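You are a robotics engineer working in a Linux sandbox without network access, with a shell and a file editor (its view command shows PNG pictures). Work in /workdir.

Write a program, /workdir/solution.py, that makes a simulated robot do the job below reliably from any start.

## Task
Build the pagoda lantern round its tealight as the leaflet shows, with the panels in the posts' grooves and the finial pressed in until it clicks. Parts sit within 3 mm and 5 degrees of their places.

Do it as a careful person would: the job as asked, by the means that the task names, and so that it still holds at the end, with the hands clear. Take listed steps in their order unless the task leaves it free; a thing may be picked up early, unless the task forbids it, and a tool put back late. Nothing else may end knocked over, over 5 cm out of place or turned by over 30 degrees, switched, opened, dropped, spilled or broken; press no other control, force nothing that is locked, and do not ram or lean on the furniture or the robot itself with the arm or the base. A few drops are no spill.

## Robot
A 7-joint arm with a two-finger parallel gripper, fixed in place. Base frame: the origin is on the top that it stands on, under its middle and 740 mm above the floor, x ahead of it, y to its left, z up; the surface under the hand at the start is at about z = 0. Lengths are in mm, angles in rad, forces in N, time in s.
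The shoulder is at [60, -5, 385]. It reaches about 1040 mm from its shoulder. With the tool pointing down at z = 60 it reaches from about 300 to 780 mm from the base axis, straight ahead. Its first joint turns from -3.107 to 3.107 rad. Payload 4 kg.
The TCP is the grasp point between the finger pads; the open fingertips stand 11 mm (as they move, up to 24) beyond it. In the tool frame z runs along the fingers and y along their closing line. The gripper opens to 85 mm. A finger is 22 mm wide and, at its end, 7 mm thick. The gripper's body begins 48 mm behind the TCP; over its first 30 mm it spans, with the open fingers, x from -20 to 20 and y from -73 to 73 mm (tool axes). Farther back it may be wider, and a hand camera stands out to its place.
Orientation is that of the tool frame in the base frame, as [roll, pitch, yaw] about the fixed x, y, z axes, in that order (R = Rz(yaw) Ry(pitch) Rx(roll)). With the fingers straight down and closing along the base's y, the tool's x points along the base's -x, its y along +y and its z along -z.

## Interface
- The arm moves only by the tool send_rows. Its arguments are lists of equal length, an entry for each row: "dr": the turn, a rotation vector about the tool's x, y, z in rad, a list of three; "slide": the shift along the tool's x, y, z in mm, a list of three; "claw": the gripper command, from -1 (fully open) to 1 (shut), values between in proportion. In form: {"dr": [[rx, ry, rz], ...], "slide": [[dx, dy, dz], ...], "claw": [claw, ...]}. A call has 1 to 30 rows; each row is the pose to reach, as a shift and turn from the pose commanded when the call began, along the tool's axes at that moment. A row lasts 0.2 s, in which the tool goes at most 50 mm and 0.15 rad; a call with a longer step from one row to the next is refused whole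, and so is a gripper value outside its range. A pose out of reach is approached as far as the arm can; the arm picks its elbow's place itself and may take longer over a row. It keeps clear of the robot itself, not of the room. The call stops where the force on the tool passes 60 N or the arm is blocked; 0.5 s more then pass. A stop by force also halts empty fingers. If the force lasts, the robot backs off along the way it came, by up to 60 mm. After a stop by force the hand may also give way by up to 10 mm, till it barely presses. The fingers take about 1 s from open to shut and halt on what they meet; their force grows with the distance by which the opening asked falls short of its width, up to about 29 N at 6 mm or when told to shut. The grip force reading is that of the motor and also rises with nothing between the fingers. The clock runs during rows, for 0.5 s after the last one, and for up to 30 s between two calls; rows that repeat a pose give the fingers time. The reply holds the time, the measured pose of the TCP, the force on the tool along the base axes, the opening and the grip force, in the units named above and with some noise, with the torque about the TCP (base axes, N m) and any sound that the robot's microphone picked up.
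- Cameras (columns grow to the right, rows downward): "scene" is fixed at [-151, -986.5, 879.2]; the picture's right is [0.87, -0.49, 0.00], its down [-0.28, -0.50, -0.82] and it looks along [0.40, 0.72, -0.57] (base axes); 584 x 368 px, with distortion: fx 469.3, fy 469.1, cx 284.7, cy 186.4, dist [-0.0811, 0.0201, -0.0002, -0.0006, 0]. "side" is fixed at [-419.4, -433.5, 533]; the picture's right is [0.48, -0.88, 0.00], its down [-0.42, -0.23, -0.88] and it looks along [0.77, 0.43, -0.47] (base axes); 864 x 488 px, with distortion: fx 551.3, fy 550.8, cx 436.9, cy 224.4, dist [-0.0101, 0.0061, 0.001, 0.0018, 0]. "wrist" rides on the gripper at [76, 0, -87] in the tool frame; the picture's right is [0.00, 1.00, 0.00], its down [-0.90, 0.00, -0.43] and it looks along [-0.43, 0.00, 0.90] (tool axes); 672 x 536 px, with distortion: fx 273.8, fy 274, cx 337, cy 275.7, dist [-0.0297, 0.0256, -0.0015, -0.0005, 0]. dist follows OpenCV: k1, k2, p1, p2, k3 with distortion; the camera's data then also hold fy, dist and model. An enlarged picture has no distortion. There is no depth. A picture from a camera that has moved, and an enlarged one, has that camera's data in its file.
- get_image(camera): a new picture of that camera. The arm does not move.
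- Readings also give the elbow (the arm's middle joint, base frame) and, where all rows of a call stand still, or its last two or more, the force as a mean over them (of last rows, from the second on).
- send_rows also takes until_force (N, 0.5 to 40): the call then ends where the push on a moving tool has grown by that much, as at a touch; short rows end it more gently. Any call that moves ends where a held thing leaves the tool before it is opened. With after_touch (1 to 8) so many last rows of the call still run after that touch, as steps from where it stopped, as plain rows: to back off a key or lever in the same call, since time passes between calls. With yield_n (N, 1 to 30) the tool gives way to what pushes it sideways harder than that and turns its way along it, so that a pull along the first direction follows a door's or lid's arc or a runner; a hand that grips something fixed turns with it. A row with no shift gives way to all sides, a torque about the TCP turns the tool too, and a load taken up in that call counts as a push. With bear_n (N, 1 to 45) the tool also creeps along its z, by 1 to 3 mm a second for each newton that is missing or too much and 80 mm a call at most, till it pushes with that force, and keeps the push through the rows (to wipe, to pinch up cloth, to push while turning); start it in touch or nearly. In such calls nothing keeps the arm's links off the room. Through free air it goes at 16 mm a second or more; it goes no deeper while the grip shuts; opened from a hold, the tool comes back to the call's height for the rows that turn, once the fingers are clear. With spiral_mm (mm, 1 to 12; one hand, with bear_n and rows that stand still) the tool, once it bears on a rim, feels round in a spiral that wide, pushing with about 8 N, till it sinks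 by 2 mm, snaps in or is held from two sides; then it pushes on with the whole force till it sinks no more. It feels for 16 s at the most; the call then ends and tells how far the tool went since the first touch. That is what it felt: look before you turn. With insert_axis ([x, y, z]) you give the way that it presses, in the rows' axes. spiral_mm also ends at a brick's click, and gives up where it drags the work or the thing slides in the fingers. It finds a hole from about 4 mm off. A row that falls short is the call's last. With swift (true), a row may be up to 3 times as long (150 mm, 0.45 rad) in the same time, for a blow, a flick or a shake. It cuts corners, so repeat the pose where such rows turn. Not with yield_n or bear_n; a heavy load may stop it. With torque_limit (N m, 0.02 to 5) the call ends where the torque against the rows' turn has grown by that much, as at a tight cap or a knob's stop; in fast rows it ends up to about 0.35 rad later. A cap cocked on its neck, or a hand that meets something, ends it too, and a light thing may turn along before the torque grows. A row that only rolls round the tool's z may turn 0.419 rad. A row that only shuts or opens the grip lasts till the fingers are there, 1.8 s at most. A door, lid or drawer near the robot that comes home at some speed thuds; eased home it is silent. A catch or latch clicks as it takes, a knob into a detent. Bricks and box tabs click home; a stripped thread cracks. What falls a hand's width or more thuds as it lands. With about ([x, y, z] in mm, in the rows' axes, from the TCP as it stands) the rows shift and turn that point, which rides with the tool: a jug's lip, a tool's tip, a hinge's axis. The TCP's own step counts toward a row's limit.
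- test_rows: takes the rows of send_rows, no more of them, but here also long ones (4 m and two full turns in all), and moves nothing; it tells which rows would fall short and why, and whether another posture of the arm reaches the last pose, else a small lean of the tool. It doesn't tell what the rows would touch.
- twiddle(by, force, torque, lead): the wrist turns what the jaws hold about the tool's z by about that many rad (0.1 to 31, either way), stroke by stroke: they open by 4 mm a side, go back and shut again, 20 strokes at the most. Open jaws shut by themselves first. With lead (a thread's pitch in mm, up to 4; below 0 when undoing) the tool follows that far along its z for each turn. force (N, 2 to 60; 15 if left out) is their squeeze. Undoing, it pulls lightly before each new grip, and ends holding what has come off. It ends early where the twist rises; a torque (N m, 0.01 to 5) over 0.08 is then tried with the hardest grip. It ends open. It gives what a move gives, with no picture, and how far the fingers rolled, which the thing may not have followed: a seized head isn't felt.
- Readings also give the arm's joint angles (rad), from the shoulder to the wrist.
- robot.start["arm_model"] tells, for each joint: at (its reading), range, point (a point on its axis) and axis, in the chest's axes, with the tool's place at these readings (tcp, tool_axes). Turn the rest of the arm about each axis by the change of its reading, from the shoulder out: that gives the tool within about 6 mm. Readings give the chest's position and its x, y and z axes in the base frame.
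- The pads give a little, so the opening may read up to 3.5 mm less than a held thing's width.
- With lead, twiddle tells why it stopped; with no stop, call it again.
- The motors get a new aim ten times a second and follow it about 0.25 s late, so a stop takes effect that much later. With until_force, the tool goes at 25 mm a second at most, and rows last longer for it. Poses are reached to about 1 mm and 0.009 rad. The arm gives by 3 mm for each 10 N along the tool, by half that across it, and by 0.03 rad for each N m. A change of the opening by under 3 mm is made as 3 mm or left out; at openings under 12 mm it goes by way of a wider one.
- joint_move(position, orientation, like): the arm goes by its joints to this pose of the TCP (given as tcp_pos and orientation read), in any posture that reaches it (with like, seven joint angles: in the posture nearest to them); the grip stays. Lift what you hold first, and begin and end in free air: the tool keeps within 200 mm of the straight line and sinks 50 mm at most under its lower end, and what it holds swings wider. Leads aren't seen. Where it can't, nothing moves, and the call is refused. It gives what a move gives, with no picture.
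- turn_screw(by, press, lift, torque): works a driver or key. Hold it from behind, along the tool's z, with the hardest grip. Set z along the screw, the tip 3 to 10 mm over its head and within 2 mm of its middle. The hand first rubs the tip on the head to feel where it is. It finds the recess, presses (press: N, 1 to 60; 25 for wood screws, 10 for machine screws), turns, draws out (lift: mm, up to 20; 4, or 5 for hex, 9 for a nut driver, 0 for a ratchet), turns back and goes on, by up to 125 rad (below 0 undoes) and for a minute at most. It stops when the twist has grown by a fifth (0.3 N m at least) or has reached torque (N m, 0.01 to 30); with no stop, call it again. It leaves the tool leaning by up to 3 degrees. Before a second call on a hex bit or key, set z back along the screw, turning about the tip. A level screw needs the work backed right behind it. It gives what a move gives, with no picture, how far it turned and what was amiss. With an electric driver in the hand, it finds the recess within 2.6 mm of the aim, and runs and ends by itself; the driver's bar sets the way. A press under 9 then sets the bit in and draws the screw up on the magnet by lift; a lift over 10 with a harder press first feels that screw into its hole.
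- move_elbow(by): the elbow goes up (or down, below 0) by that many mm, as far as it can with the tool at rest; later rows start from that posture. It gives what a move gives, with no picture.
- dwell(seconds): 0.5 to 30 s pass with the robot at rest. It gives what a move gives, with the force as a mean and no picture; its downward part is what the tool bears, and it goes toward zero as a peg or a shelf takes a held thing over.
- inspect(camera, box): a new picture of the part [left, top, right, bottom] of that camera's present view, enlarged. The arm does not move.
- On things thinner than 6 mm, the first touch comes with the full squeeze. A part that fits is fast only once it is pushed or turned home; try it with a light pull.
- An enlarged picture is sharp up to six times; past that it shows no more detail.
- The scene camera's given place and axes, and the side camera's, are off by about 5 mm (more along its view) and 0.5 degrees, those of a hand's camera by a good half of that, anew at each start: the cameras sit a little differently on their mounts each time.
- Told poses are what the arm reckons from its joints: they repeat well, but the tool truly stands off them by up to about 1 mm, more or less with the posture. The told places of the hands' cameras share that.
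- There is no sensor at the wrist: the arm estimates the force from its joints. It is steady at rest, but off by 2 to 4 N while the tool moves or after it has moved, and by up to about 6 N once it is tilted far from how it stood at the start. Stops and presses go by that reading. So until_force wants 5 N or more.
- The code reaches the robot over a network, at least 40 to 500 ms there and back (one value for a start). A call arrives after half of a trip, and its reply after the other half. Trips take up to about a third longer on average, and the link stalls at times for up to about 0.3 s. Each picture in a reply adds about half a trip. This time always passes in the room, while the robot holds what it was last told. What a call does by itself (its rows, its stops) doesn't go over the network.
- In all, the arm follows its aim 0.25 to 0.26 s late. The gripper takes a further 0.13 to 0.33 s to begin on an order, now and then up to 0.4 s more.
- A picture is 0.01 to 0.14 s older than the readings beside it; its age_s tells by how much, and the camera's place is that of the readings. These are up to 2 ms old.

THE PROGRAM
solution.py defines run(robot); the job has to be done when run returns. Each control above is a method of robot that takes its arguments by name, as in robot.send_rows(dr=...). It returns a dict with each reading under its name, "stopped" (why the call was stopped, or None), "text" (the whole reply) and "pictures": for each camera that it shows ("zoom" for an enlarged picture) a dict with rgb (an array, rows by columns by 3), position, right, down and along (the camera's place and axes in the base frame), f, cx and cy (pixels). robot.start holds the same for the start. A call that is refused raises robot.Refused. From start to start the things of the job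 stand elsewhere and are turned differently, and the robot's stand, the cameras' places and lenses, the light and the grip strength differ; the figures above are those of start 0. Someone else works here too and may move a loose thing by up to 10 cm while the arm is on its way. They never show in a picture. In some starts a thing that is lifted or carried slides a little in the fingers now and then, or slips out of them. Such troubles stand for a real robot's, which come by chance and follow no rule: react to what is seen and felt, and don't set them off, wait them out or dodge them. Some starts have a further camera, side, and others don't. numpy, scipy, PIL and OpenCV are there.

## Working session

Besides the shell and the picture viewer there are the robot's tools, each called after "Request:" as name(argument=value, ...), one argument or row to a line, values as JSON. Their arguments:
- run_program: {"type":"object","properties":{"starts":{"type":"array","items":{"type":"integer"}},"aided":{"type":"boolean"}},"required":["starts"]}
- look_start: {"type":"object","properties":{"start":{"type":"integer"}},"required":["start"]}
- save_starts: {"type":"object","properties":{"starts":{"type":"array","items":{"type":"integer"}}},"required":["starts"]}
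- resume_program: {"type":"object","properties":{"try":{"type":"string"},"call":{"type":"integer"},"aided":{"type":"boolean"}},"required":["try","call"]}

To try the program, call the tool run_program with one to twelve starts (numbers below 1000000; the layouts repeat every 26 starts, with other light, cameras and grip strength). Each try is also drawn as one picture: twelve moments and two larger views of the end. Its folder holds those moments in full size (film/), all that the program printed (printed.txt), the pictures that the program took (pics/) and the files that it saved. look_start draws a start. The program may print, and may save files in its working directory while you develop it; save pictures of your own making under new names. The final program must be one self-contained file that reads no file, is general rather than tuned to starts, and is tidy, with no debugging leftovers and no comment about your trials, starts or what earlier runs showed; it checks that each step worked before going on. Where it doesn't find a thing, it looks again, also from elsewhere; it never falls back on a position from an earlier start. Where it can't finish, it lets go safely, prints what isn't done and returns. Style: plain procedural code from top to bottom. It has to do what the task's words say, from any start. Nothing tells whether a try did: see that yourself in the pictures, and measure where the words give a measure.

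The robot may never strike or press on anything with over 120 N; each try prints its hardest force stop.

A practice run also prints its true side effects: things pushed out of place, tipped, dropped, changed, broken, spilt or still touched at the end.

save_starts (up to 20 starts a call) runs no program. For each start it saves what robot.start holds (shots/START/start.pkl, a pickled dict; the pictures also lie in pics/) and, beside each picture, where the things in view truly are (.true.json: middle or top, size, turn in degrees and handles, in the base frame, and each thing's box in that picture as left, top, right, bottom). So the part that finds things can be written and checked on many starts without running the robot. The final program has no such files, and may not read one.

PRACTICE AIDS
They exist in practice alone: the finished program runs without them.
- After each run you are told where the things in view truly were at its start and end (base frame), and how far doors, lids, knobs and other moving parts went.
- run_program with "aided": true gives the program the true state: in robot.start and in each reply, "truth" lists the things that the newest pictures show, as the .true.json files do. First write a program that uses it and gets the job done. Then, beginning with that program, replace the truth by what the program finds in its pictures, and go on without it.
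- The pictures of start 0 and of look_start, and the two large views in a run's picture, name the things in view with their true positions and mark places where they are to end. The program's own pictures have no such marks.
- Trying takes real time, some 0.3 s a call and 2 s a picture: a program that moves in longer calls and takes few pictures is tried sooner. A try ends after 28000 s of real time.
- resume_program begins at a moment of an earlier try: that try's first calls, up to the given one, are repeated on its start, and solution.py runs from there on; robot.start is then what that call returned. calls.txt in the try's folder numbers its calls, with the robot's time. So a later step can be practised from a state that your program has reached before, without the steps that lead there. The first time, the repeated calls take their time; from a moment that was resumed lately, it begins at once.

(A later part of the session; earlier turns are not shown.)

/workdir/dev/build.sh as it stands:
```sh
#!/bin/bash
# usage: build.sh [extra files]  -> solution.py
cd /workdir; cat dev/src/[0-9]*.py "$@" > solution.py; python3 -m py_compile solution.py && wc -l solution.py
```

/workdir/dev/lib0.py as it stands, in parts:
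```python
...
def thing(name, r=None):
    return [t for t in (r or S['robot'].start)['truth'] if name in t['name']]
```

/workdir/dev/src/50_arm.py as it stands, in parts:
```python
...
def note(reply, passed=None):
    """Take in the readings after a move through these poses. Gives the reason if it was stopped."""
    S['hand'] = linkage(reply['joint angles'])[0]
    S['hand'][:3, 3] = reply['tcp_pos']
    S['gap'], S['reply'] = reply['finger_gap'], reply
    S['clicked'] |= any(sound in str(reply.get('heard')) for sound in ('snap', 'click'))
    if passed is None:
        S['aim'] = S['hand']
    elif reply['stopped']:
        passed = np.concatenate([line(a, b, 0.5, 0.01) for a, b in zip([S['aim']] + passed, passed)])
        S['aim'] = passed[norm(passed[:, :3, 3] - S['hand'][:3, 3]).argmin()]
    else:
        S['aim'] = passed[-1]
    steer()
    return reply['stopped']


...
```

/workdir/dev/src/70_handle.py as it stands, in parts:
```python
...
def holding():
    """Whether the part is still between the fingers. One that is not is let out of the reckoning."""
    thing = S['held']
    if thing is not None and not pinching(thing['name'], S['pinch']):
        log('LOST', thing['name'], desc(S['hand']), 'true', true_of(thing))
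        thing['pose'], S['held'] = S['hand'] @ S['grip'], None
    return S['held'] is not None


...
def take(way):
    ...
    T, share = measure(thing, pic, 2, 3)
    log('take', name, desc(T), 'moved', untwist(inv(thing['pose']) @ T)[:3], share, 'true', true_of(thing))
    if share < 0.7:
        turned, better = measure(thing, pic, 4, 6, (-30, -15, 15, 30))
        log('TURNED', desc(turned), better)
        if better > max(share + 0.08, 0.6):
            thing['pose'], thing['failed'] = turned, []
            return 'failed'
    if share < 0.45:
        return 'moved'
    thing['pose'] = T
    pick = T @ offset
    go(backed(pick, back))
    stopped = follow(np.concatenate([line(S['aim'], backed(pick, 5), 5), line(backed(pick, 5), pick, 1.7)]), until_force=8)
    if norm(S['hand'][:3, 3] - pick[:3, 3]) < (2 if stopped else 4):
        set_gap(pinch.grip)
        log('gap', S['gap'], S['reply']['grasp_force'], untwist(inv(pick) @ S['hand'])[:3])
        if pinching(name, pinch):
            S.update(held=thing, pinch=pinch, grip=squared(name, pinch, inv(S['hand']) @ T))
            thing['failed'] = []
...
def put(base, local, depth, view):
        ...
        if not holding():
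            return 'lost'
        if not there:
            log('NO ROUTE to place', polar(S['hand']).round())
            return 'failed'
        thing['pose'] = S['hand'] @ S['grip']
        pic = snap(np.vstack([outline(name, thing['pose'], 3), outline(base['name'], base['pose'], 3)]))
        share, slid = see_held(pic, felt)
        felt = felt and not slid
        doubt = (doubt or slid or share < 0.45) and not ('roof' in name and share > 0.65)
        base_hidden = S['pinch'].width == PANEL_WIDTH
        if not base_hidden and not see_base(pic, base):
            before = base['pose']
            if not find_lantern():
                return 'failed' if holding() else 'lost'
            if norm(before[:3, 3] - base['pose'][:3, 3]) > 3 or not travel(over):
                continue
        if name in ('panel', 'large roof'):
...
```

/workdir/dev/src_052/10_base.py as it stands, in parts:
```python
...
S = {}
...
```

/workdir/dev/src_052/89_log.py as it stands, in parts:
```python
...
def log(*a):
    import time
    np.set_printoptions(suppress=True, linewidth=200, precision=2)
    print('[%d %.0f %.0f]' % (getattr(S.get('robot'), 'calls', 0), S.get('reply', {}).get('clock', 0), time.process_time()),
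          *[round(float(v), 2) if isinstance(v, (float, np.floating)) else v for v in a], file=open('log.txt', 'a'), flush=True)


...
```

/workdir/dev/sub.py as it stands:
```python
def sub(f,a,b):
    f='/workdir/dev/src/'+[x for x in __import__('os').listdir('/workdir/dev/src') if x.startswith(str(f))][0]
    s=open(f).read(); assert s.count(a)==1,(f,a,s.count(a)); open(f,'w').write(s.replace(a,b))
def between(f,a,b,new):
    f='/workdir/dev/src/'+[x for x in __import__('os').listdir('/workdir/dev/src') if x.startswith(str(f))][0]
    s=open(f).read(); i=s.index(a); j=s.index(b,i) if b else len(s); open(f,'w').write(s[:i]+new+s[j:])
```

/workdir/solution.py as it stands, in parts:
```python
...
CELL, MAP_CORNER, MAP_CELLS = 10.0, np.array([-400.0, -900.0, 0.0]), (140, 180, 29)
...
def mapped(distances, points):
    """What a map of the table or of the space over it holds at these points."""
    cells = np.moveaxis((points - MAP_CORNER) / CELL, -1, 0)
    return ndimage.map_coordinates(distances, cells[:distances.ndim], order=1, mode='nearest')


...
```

```bash
cd /workdir; python3 - <<'P'
exec(open('dev/sub.py').read())
sub('50',"""    if passed is None:
        S['aim'] = S['hand']
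""","""    if 'leant' in reply['text']:
        print('The arm has met something on its way.')
    if passed is None:
        S['aim'] = S['hand']
""")
sub('70',"""        log('LOST', thing['name'],""","""        print(f"The {thing['name']} has slipped out of the fingers.")
        log('LOST', thing['name'],""")
sub('70',"""    if share < 0.45:
        return 'moved'
""","""    if share < 0.45:
        print(f'The {name} is not seen where it was.')
        return 'moved'
""")
sub('70',"""        felt = felt and not slid
""","""        if slid:
            print(f'The {name} has slid in the fingers.')
        felt = felt and not slid
""")
P
dev/build.sh; cat dev/src/30_vision.py dev/src/55_spot.py
```

```text
2179 solution.py


# ---------------------------------------------------------------- pictures

def camera_pose(raw):
    T = np.eye(4)
    T[:3, :3] = Rotation.from_matrix(np.array([raw['right'], raw['down'], raw['along']]).T).as_matrix()
    T[:3, 3] = raw['position']
    return T


def picture(raw, on_hand):
    """A picture without distortion, with the hand's pose and opening if it rode on the hand."""
    rgb, f = np.ascontiguousarray(raw['rgb'], np.uint8), float(raw['f'])
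    if raw.get('dist') is not None:
        given = np.array([[f, 0, raw['cx']], [0, raw.get('fy', f), raw['cy']], [0, 0, 1]])
        wanted = np.array([[f, 0, raw['cx']], [0, f, raw['cy']], [0, 0, 1]])
        maps = cv2.initUndistortRectifyMap(given, np.array(raw['dist'], float), None, wanted, rgb.shape[1::-1], cv2.CV_32FC1)
        rgb = cv2.remap(rgb, *maps, cv2.INTER_LINEAR, borderMode=cv2.BORDER_REPLICATE)
    pic = dict(rgb=rgb.astype(np.float32), f=f, centre=np.array([raw['cx'], raw['cy']], float),
               told=camera_pose(raw), hand=None)
    if on_hand:
        pic.update(hand=pic['told'] @ inv(S['told mount']), gap=S['gap'])
        pic['hand'][:3, 3] = S['hand'][:3, 3]
        S['hand'] = pic['hand']
    return pic


def slimmed(pic):
    """A copy of a hand's picture without what was worked out from it, which takes much memory."""
    return dict({key: pic[key] for key in ('f', 'centre', 'told', 'hand', 'gap')}, rgb=np.uint8(pic['rgb']))


def eye(pic):
    return pic['told'] if pic['hand'] is None else pic['hand'] @ S['mount']


def project(pic, points):
    local = apply(inv(eye(pic)), points)
    depth = np.maximum(local[..., 2:], 1e-3)
    return local[..., :2] / depth * pic['f'] + pic['centre']


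def within(pic, uv, border=0):
    height, width = pic['rgb'].shape[:2]
    return ((uv[..., 0] >= border) & (uv[..., 0] <= width - 1 - border)
            & (uv[..., 1] >= border) & (uv[..., 1] <= height - 1 - border))


def lookup(image, uv):
    u = np.clip(np.rint(uv[..., 0]), 0, image.shape[1] - 1).astype(np.intp)
    v = np.clip(np.rint(uv[..., 1]), 0, image.shape[0] - 1).astype(np.intp)
    return image[v, u]


def step_up(value, low, high):
    return np.clip((value - low) / (high - low), 0, 1)


def tones(pic):
    """Warmth and yellowness of each pixel, measured against the table's wood."""
    if 'tones' not in pic:
        r, g, b = np.log(cv2.GaussianBlur(np.float32(pic['rgb']), (0, 0), 0.7) + 6).transpose(2, 0, 1)
        red, blue = pic.get('wood') or S['wood']
        pic['tones'] = (r - b - red - blue, (g - b - blue) - 1.25 * (r - g - red))
    return pic['tones']


def colour(pic, name):
    """How much each pixel looks like that colour, from 0 to 1."""
    if name not in pic:
        warmth, yellow = tones(pic)
        if name == 'pale':
            found = step_up(warmth, 0.0, -0.45)
        elif name == 'blue':
            found = step_up(yellow, -0.02, -0.12) * step_up(warmth, -0.5, -0.7)
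        elif name == 'navy':
            found = step_up(yellow, -0.08, -0.3) * step_up(warmth, 0.0, -0.3)
        elif name == 'pit':
            grey = pic['rgb'].mean(axis=2).astype(np.uint8)
            wood = cv2.blur((warmth > -0.3).astype(np.float32), (21, 21))
            found = step_up(grey / (cv2.medianBlur(grey, 21) + 1.0), 0.8, 0.5) * step_up(wood, 0.7, 0.9)
        else:
            found = step_up(yellow, 0.12, 0.3) * step_up(warmth, -0.35, -0.1)
        pic[name] = found.astype(np.float32)
    return pic[name]


def fingertip(gap):
    """How far the fingertips stand beyond the TCP at that opening."""
    return float(np.sqrt(57.5 ** 2 - (gap / 2 - 5.7) ** 2) - 33.2)


def hand_boxes(gap):
    tip, inner = fingertip(gap), gap / 2
    boxes = [block(38, 40, -145, -70), block(20, 40, -75, -47)]
    for s in (1, -1):
        boxes += [block(11, 3.75, tip - 37.5, tip, y=s * (inner + 3.75)),
                  block(9, 4, tip - 37.5, tip - 6, y=s * (inner + 10)),
                  block(19.5, 16, -75, tip - 37, y=s * (inner + 16.5)),
                  block(14, 20, -90, tip - 45, y=s * min(inner + 26, 53))]
    return boxes


def corners(boxes):
    signs = np.array([(a, b, c) for a in (-1, 1) for b in (-1, 1) for c in (-1, 1)])
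    return boxes[:, None, :3] + boxes[:, None, 3:] * signs


def fill_box(image, pic, box, value):
    """Paint a box, given by its corners, into an image of the picture's size."""
    if (apply(inv(eye(pic)), box)[:, 2] > 5).all():
        cv2.fillConvexPoly(image, cv2.convexHull(np.rint(project(pic, box)).astype(np.int32)), float(value))
    return image


def unmasked(pic):
    """1 where the picture shows the room and 0 where it shows the hand or the robot's stand."""
    mask = np.ones(pic['rgb'].shape[:2], np.float32)
    for box in corners(STAND):
        fill_box(mask, pic, box, 0)
    if pic['hand'] is not None:
        for box in apply(pic['hand'], corners(np.array(hand_boxes(pic['gap'])[1:]) + (0, 0, 0, 2, 2, 2))):
            fill_box(mask, pic, box, 0)
    return mask


def hidden(origin, points, T, boxes, margin):
    """Which points are hidden from the origin by these boxes, which stand at pose T."""
    if not len(points) or not len(boxes):
        return np.zeros(len(points), bool)
    back, boxes = inv(T), np.array(boxes)
    start = apply(back, origin)
    way = (apply(back, points) - start)[:, None]
    way = np.where(np.abs(way) < 1e-9, 1e-9, way)
    half = np.maximum(boxes[:, 3:] + margin, 0.05)
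    a, b = (boxes[:, :3] - half - start) / way, (boxes[:, :3] + half - start) / way
    enter, leave = np.minimum(a, b).max(axis=2), np.maximum(a, b).min(axis=2)
    return ((enter < leave) & (enter < 1) & (leave > 0)).any(axis=1)


def in_sight(pic, points, others=()):
    """Which points the picture shows, with the hand and the other things (pose, boxes) in the way."""
    origin = eye(pic)[:3, 3]
    seen = within(pic, project(pic, points), 4)
    if pic['hand'] is not None:
        seen[seen] = ~hidden(origin, points[seen], pic['hand'], hand_boxes(pic['gap']), 0.4)
    for T, boxes in others:
        seen[seen] = ~hidden(origin, points[seen], T, boxes, 0.5)
    return seen


# ---------------------------------------------------------------- fitting a shape to pictures

def ball_outlines(balls, origin):
    """Points, outward normals and directions of the outline of a chain of balls on the z axis."""
    rows = []
    for z, radius in balls:
        view = origin - z * Z
        distance = norm(view)
        view = view / distance
        a = np.cross(view, X if abs(view[0]) < 0.9 else Y)
        a /= norm(a)
        angle = np.linspace(0, 2 * np.pi, int(8 + 5 * radius), endpoint=False)[:, None]
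        out = np.cos(angle) * a + np.sin(angle) * np.cross(view, a)
        rows.append(np.hstack([z * Z + radius * (out + view * radius / distance), out, np.cross(view, out)]))
    return np.vstack(rows).reshape(-1, 3, 3).transpose(1, 0, 2)


def contour(pic, model, T, others=()):
    """The model's edges as the picture should show them: the points in the part's frame, their
    pixels, their normals in the picture (outward), and whether the colour changes across them."""
    origin = apply(inv(T), eye(pic)[:3, 3])
    rows = model['edges']
    point, way, face_a, face_b, rounding, kind = *rows[:, :12].reshape(-1, 4, 3).transpose(1, 0, 2), *rows[:, 12:].T
    view = origin - point
    view /= norm(view)[:, None]
    facing_a, facing_b = (face_a * view).sum(axis=1), (face_b * view).sum(axis=1)
    bounding = (facing_a > 0) != (facing_b > 0)
    across = np.cross(way, view)
    across /= norm(across)[:, None] + 1e-9
    between = face_a + face_b
    out = np.where(((kind == RIM) & ~bounding)[:, None], face_b - face_a, between)
    across *= np.where((across * out).sum(axis=1) < 0, -1, 1)[:, None]
    bulge = np.where(bounding[:, None], across, between / norm(between)[:, None])
    point = point + rounding[:, None] * (bulge - between)
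    coloured = (kind == RIM) | ((kind != PLAIN) & bounding)
    keep = (bounding | ((facing_a > 0) & (kind != SMOOTH))) & (np.abs((way * view).sum(axis=1)) < 0.99)
    point, way, across, coloured = point[keep], way[keep], across[keep], coloured[keep]
    if 'balls' in model:
        more, out, along = ball_outlines(model['balls'], origin)
        point, way, across = np.vstack([point, more]), np.vstack([way, along]), np.vstack([across, out])
        coloured = np.r_[coloured, np.ones(len(more), bool)]
        ray = (point - origin) / norm(point - origin)[:, None]
        miss = norm(np.cross(model['balls'][:, :1] * Z - origin, ray[:, None]))
        keep = (miss > model['balls'][:, 1] - 0.1).all(axis=1)
        point, way, across, coloured = point[keep], way[keep], across[keep], coloured[keep]
    keep = ~hidden(origin, point + 0.15 * across, np.eye(4), model['solids'], -0.1)
    keep &= in_sight(pic, apply(T, point), others)
    point, way, across, coloured = point[keep], way[keep], across[keep], coloured[keep]
    uv = project(pic, apply(T, point))
    along = project(pic, apply(T, point + 0.1 * way)) - uv
    normal = along[:, ::-1] * (1, -1) / (norm(along)[:, None] + 1e-12)
    normal *= np.where(((project(pic, apply(T, point + 0.1 * across)) - uv) * normal).sum(axis=1) < 0, -1, 1)[:, None]
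    return point, uv, normal, coloured


def pixel_motion(pic, T, points):
    """How the points' pixels move with a small shift and turn of the frame T that they are given in."""
    C = inv(eye(pic)) @ T
    local = apply(C, points)
    moves = np.concatenate([np.tile(np.eye(3), (len(points), 1, 1)), np.cross(np.eye(3), points[:, None])], axis=1)
    moves = moves @ C[:3, :3].T
    depth = local[:, None, 2:]
    return (pic['f'] * (moves[..., :2] - local[:, None, :2] * moves[..., 2:] / depth) / depth).transpose(0, 2, 1)


def edge_offsets(pic, uv, normal, reach):
    """How far along each normal the nearest clear edge lies, in pixels, and how strong it is."""
    steps = np.arange(-np.ceil(reach) - 3, np.ceil(reach) + 3.1, 0.5)
    profile = 0
    for side in (-1.2, 0, 1.2):
        at = (uv[:, None] + steps[:, None] * normal[:, None] + side * normal[:, None, ::-1] * (1, -1)).astype(np.float32)
        profile = profile + cv2.remap(pic['rgb'], at[..., 0], at[..., 1], cv2.INTER_LINEAR, borderMode=cv2.BORDER_REPLICATE) / 3
    slope = norm(ndimage.gaussian_filter1d(profile, 1.4, axis=1, order=1, mode='nearest')) * 2
    peak = (slope[:, 1:-1] >= slope[:, :-2]) & (slope[:, 1:-1] > slope[:, 2:]) & (np.abs(steps[1:-1]) <= reach)
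    merit = np.where(peak, slope[:, 1:-1] * np.exp(-(steps[1:-1] / reach) ** 2), 0)
    best, row = merit.argmax(axis=1) + 1, np.arange(len(uv))
    before, at, after = slope[row, best - 1], slope[row, best], slope[row, best + 1]
    offset = steps[best] + 0.25 * np.clip((after - before) / (2 * at - before - after + 1e-6), -1, 1)
    shade = np.clip(130 / (profile.mean(axis=(1, 2)) + 10), 1, 1.8)
    return offset, np.where(merit.max(axis=1) > 0, at * shade, 0)


def edge_energy(pic, blur):
    key = ('energy', blur)
    if key not in pic:
        smooth = cv2.GaussianBlur(pic['rgb'], (0, 0), 0.8)
        gx, gy = cv2.Sobel(smooth, -1, 1, 0, scale=1 / 8), cv2.Sobel(smooth, -1, 0, 1, scale=1 / 8)
        xx, xy, yy = (gx * gx).sum(axis=2), (gx * gy).sum(axis=2), (gy * gy).sum(axis=2)
        field = np.dstack([xx - yy, 2 * xy]) / (xx + yy + 60)[..., None]
        pic[key] = cv2.GaussianBlur(field, (0, 0), blur) * np.float32(np.hypot(blur, 1.5) / 1.5)
    return pic[key]


def search(pics, model, frame, local, spread, others):
    """The frame near this one at which the edges and colour borders of the part that stands at
    local in it agree best with the pictures."""
    rng = np.random.default_rng(0)
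    centre, width = np.zeros(6), spread.copy()
    for _ in range(4):
        tries = centre + rng.uniform(-2, 2, (2500, 6)) * width
        tries[0] = centre
        merit, samples = np.zeros(len(tries)), 0
        now = frame @ twist(centre)
        for pic in pics:
            point, uv, normal, coloured = contour(pic, model, now @ local, others)
            some = rng.permutation(len(point))[:160]
            if len(some) < 6:
                continue
            point, uv, normal, coloured = point[some], uv[some], normal[some], coloured[some]
            motion = pixel_motion(pic, now, apply(local, point))
            blur = float(np.clip(np.round(0.3 * np.median(norm(np.einsum('nij,ni->nj', motion, normal) * width))), 1, 6))
            at = (uv + np.tensordot(tries - centre, motion, (1, 2))).astype(np.float32)
            double = np.c_[normal[:, 0] ** 2 - normal[:, 1] ** 2, 2 * normal[:, 0] * normal[:, 1]]
            merit += np.minimum((lookup(edge_energy(pic, blur), at) * double).sum(axis=2), 1).sum(axis=1)
            paint = cv2.GaussianBlur(colour(pic, model['colour']), (0, 0), 0.6 * blur)
            out = normal[coloured] * (1 + blur)
            merit += 1.5 * np.maximum(lookup(paint, at[:, coloured] - out) - lookup(paint, at[:, coloured] + out), 0).sum(axis=1)
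            samples += len(some)
        centre = tries[np.argmax(merit / max(samples, 1) - 0.008 * ((tries / spread) ** 2).sum(axis=1))]
        width = width * 0.42
    return frame @ twist(centre)


def fit(pics, name, T, prior, spread, others=(), coarse=True):
    """Fit a part to pictures. spread says how far it may be from T, as three shifts and three
    turns of the frame prior. Gives its pose, the share of its edges that were found, and the
    information matrix of that frame."""
    model, local = MODELS[name], inv(prior) @ T
    spread = np.r_[spread[:3], np.radians(spread[3:])]
    frame = search(pics, model, prior, local, spread, others) if coarse else prior
    share, information = 0.0, np.diag(spread ** -2)
    for reach in (4, 3, 2.5, 2, 2):
        rows, offsets, strengths = [], [], []
        for pic in pics:
            point, uv, normal, _ = contour(pic, model, frame @ local, others)
            if len(point):
                offset, strength = edge_offsets(pic, uv, normal, reach)
                rows.append(np.einsum('nij,ni->nj', pixel_motion(pic, frame, apply(local, point)), normal))
                offsets.append(offset)
                strengths.append(strength)
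        if sum(map(len, rows)) < 12:
            return T, 0.0, information
        rows, offsets, strengths = np.vstack(rows), np.concatenate(offsets), np.concatenate(strengths)
        trust, away, change = step_up(strengths, 3, 16), untwist(inv(prior) @ frame), np.zeros(6)
        for scale in (reach, 0.5 * reach, 0.35 * reach):
            weight = trust / (1 + ((offsets - rows @ change) / scale) ** 2) ** 2
            information = rows.T @ (rows * weight[:, None]) + np.diag(spread ** -2)
            change = np.linalg.solve(information, rows.T @ (weight * offsets) - away / spread ** 2)
        frame = frame @ twist(change)
        close = np.abs(offsets - rows @ change) < np.maximum(1.0, 0.25 * norm(rows[:, :3]))
        share = float(np.mean(close & (strengths > 5)))
    return frame @ local, share, information


# ---------------------------------------------------------------- finding parts in wide pictures
# How a part may rest: its pose, how far a turn changes its looks, and a level slice through it
# as its colour, its height, the half sizes of its outline and those of a hole in it.

RESTS = {
    'plinth': [(pose(), 90, 'pale', 24, (68, 68), (15, 15))],
    'tealight': [(pose(), 0, 'pale', 15, (17, 17), (0, 0))],
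    'post': [(pose(z=RACK_FLOOR), 0, 'navy', 105, (8, 8), (0, 0))],
    'panel': [(pose(z=RACK_FLOOR), 180, 'pale', 102, (39, 3), (0, 0))],
    'large roof': [(pose(), 90, 'blue', 14, (76, 76), (22, 22))],
    'upper storey': [(pose(), 90, 'pale', 48, (21, 21), (0, 0))],
    'small roof': [(pose(), 90, 'blue', 12, (50, 50), (10, 10))],
    'finial': [(pose(-20.6, 0, 16.3, pitch=105), 180, 'gold', 10, (17, 8), (0, 0))],
    'holder': [(pose(), 0, 'pit', 18, (3, 3), (0, 0))]}
SLICE = 2.5
# The poses in which a part rests on bare table.
LIES = {'plinth': [pose()], 'tealight': [pose(), pose(-8, 0, 19, pitch=90)], 'post': [pose(), pose(-58, 0, 8, pitch=90)],
        'panel': [pose(0, 49, 1.5, roll=90)], 'large roof': [pose()], 'upper storey': [pose(), pose(-25, 0, 21, pitch=90)],
        'small roof': [pose()], 'finial': [RESTS['finial'][0][0]]}


def level_slice(pics, paint, z):
    """How much each place at that height shows the colour, as a mean over the pictures."""
    size = int(MAP_CELLS[1] * CELL / SLICE), int(MAP_CELLS[0] * CELL / SLICE)
    total, count = np.zeros(size[::-1], np.float32), np.zeros(size[::-1], np.float32)
    plane = np.array([[0, SLICE, MAP_CORNER[0]], [SLICE, 0, MAP_CORNER[1]], [0, 0, z], [0, 0, 1]])
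    for pic in map(slimmed, pics):
        lens = np.array([[pic['f'], 0, pic['centre'][0]], [0, pic['f'], pic['centre'][1]], [0, 0, 1]])
        to_pixels = lens @ (inv(eye(pic)) @ plane)[:3]
        ahead = np.add.outer(to_pixels[2, 1] * np.arange(size[1]), to_pixels[2, 0] * np.arange(size[0])) + to_pixels[2, 2] > 0
        mask = unmasked(pic)
        both = cv2.warpPerspective(np.dstack([colour(pic, paint) * mask, mask]), to_pixels, size,
                                   flags=cv2.INTER_LINEAR | cv2.WARP_INVERSE_MAP)
        total += both[..., 0] * ahead
        count += both[..., 1] * ahead
    return np.where(count > 0.5, total / np.maximum(count, 0.5), 0.2).astype(np.float32)


def likeness(level, outer, hole, yaw):
    """By how much the colour within the outline passes that beside it and in its hole."""
    reach = int((norm(np.array(outer)) + 16) / SLICE)
    steps = np.arange(-reach, reach + 1) * SLICE
    local = np.stack(np.meshgrid(steps, steps, indexing='ij'), axis=-1) @ pose(yaw=yaw)[:2, :2]
    beyond = np.abs(local) - outer
    in_hole = (np.abs(local) < hole).all(axis=2)
    zones = [(beyond <= 0).all(axis=2) & ~in_hole] + [in_hole] * (hole[0] > 0)
    zones += [(beyond[..., 1 - i] <= 3) & (beyond[..., i] > 3) & (beyond[..., i] < 13) & (s * local[..., i] > 0)
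              for i in (0, 1) for s in (1, -1)]
    means = np.array([cv2.filter2D(level, -1, (zone / zone.sum()).astype(np.float32)) for zone in zones])
    return means[0] - 0.6 * means[1:].max(axis=0) - 0.4 * means[1:].mean(axis=0)


def guesses(pics, name, count, near=None, radius=0.0, floor=0.0):
    """The poses at which the pictures' colours look most like the part, as (score, pose)."""
    ground = grid_points(SLICE)
    distance = norm(ground - SHOULDER * (1, 1, 0))
    allowed = (distance < 880) & (ground[..., 0] - SHOULDER[0] > -0.5 * distance) & (np.kron(S['walls'], np.ones((4, 4))) > 0)
    allowed &= (np.abs(ground[..., :2] - PLATE[:2]) > PLATE[3:5] - 10).any(axis=2)
    if near is not None:
        allowed &= norm(ground[..., :2] - near[:2]) < radius
    for other in S['things']:
        if other is not S['held']:
            close = allowed & (norm(ground - other['pose'][:3, 3] * (1, 1, 0)) < 130)
            allowed[close] = box_distance(ground[close], other['pose'], hull(other['name']) + (0, 0, 0, 0, 0, 300)) > 4
    found = []
    for rest, period, paint, z, outer, hole in RESTS[name]:
        level = level_slice(pics, paint, floor + z)
        best, best_yaw = np.zeros_like(level), np.zeros_like(level)
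        for yaw in np.arange(0, max(period, 1), 7.5):
            score = likeness(level, outer, hole, yaw)
            better = allowed & (score > best)
            best[better], best_yaw[better] = score[better], yaw
        for _ in range(count):
            i, j = np.unravel_index(best.argmax(), best.shape)
            if best[i, j] > 0.12:
                found.append((float(best[i, j]), pose(*ground[i, j, :2], floor, best_yaw[i, j]) @ rest))
            best[norm(ground - ground[i, j]) < max(max(outer), 22)] = 0
    return sorted(found, key=lambda guess: -guess[0])[:count]


def fresh_colour(pic, name):
    """Above 0 where the picture shows the part's colour, below 0 where it doesn't, and 0 where the
    view is barred or something known has that colour."""
    paint, shown = MODELS[name]['colour'], unmasked(pic)
    known = np.zeros_like(shown)
    uv = project(pic, MAP_CORNER + np.argwhere(S['distance'] == 0) * CELL)
    known[tuple(np.rint(uv[within(pic, uv)]).astype(int).T[::-1])] = 1
    known = cv2.dilate(known, np.ones((17, 17)))
    for thing in S['things']:
        if thing['name'] != 'holder' and (paint in ('pale', MODELS[thing['name']]['colour']) or 'roof' in thing['name']):
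            for box in apply(thing['pose'], corners(hull(thing['name']) + (0, 0, 0, 2, 2, 2))):
                fill_box(known, pic, box, 1)
    value = colour(pic, paint) - 0.45
    return np.where(value > 0, value * (1 - known), 1.5 * value) * shown


def fallen_guesses(pics, name, near, radius, step):
    """Poses of any tilt at which the part would cover the most of its colour that nothing known accounts for."""
    rng, fields = np.random.default_rng(0), [fresh_colour(slimmed(pic), name) for pic in pics]

    def evidence(points):
        total, views = 0, 0
        for pic, field in zip(pics, fields):
            uv = project(pic, points)
            seen = within(pic, uv)
            total, views = total + lookup(field, uv) * seen, views + seen
        return total / np.maximum(views, 3)

    def merit(R, t):
        points = inner @ R.as_matrix().transpose(0, 2, 1) + t[:, None]
        lowest = points[..., 2].min(axis=1)
        return evidence(points).mean(axis=1) - 0.02 * np.maximum(1 - lowest, 0) - 0.004 * np.maximum(lowest - 30, 0)

    ground = grid_points(step).reshape(-1, 3)
    ground = ground[(norm(ground[:, :2] - near[:2]) < radius) & (ndimage.map_coordinates(S['walls'], ((ground - MAP_CORNER) / CELL).T[:2], order=0) > 0)]
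    seeds = np.vstack([ground + z * Z for z in np.arange(step / 2, 130, step)])
    weights = np.maximum(np.concatenate([evidence(some) for some in np.array_split(seeds, 4)]) - 0.12, 0) ** 2
    if not weights.any():
        return []
    inner = box_edges(hull(name) - (0, 0, 0, 2.5, 2.5, 2.5) * (hull(name) > 3), 9)
    inner = inner[rng.permutation(len(inner))[:48]]
    centre, count = inner.mean(axis=0), 24000
    inner -= centre
    level = Rotation.from_matrix([rest[:3, :3] for rest in LIES[name]])[rng.integers(len(LIES[name]), size=count // 2)]
    R = Rotation.concatenate([Rotation.from_rotvec(rng.uniform(0, 2 * np.pi, (count // 2, 1)) * Z) * level,
                              Rotation.from_quat(rng.normal(size=(count // 2, 4)))])
    t = rng.choice(seeds, count, p=weights / weights.sum()) - R.apply(inner[rng.integers(len(inner), size=count)])
    kept = np.argsort(-np.concatenate([merit(R[k:k + 6000], t[k:k + 6000]) for k in range(0, count, 6000)]))[:200]
    R, t = R[kept], t[kept]
    for scale in (10, 8, 6, 4, 3, 2, 1.5):
        change = rng.normal(size=(200, 40, 6)) * scale * (np.arange(40) / 40)[:, None]
        R = Rotation.from_rotvec(change[..., 3:].reshape(-1, 3) / norm(inner).max()) * R[np.repeat(np.arange(200), 40)]
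        t = (t[:, None] + change[..., :3]).reshape(-1, 3)
        merits = merit(R, t).reshape(200, 40)
        kept = np.arange(200) * 40 + merits.argmax(axis=1)
        R, t, merits = R[kept], t[kept], merits.max(axis=1)
    found = []
    for k in np.argsort(-merits):
        T = twist(np.r_[t[k], R[k].as_rotvec()]) @ pose(*-centre)
        points = apply(T, inner + centre)
        if merits[k] > 0.05 and all(norm(points[:, None] - other).min(axis=1).max() > 3 * step for _, other in found):
            found.append((T, points))
    return [T for T, _ in found[:8]]
```

```bash
cd /workdir; python3 - <<'P'
exec(open('dev/sub.py').read())
sub('55',"(ndimage.map_coordinates(S['walls'], ((ground - MAP_CORNER) / CELL).T[:2], order=0) > 0)]","(mapped(S['walls'], ground) > 0)]")
P
dev/build.sh; cp solution.py dev/good_055.py; df -h /workdir | tail -1
```

```text
2179 solution.py
/dev/vda        252G   14G   68G  17% /
```

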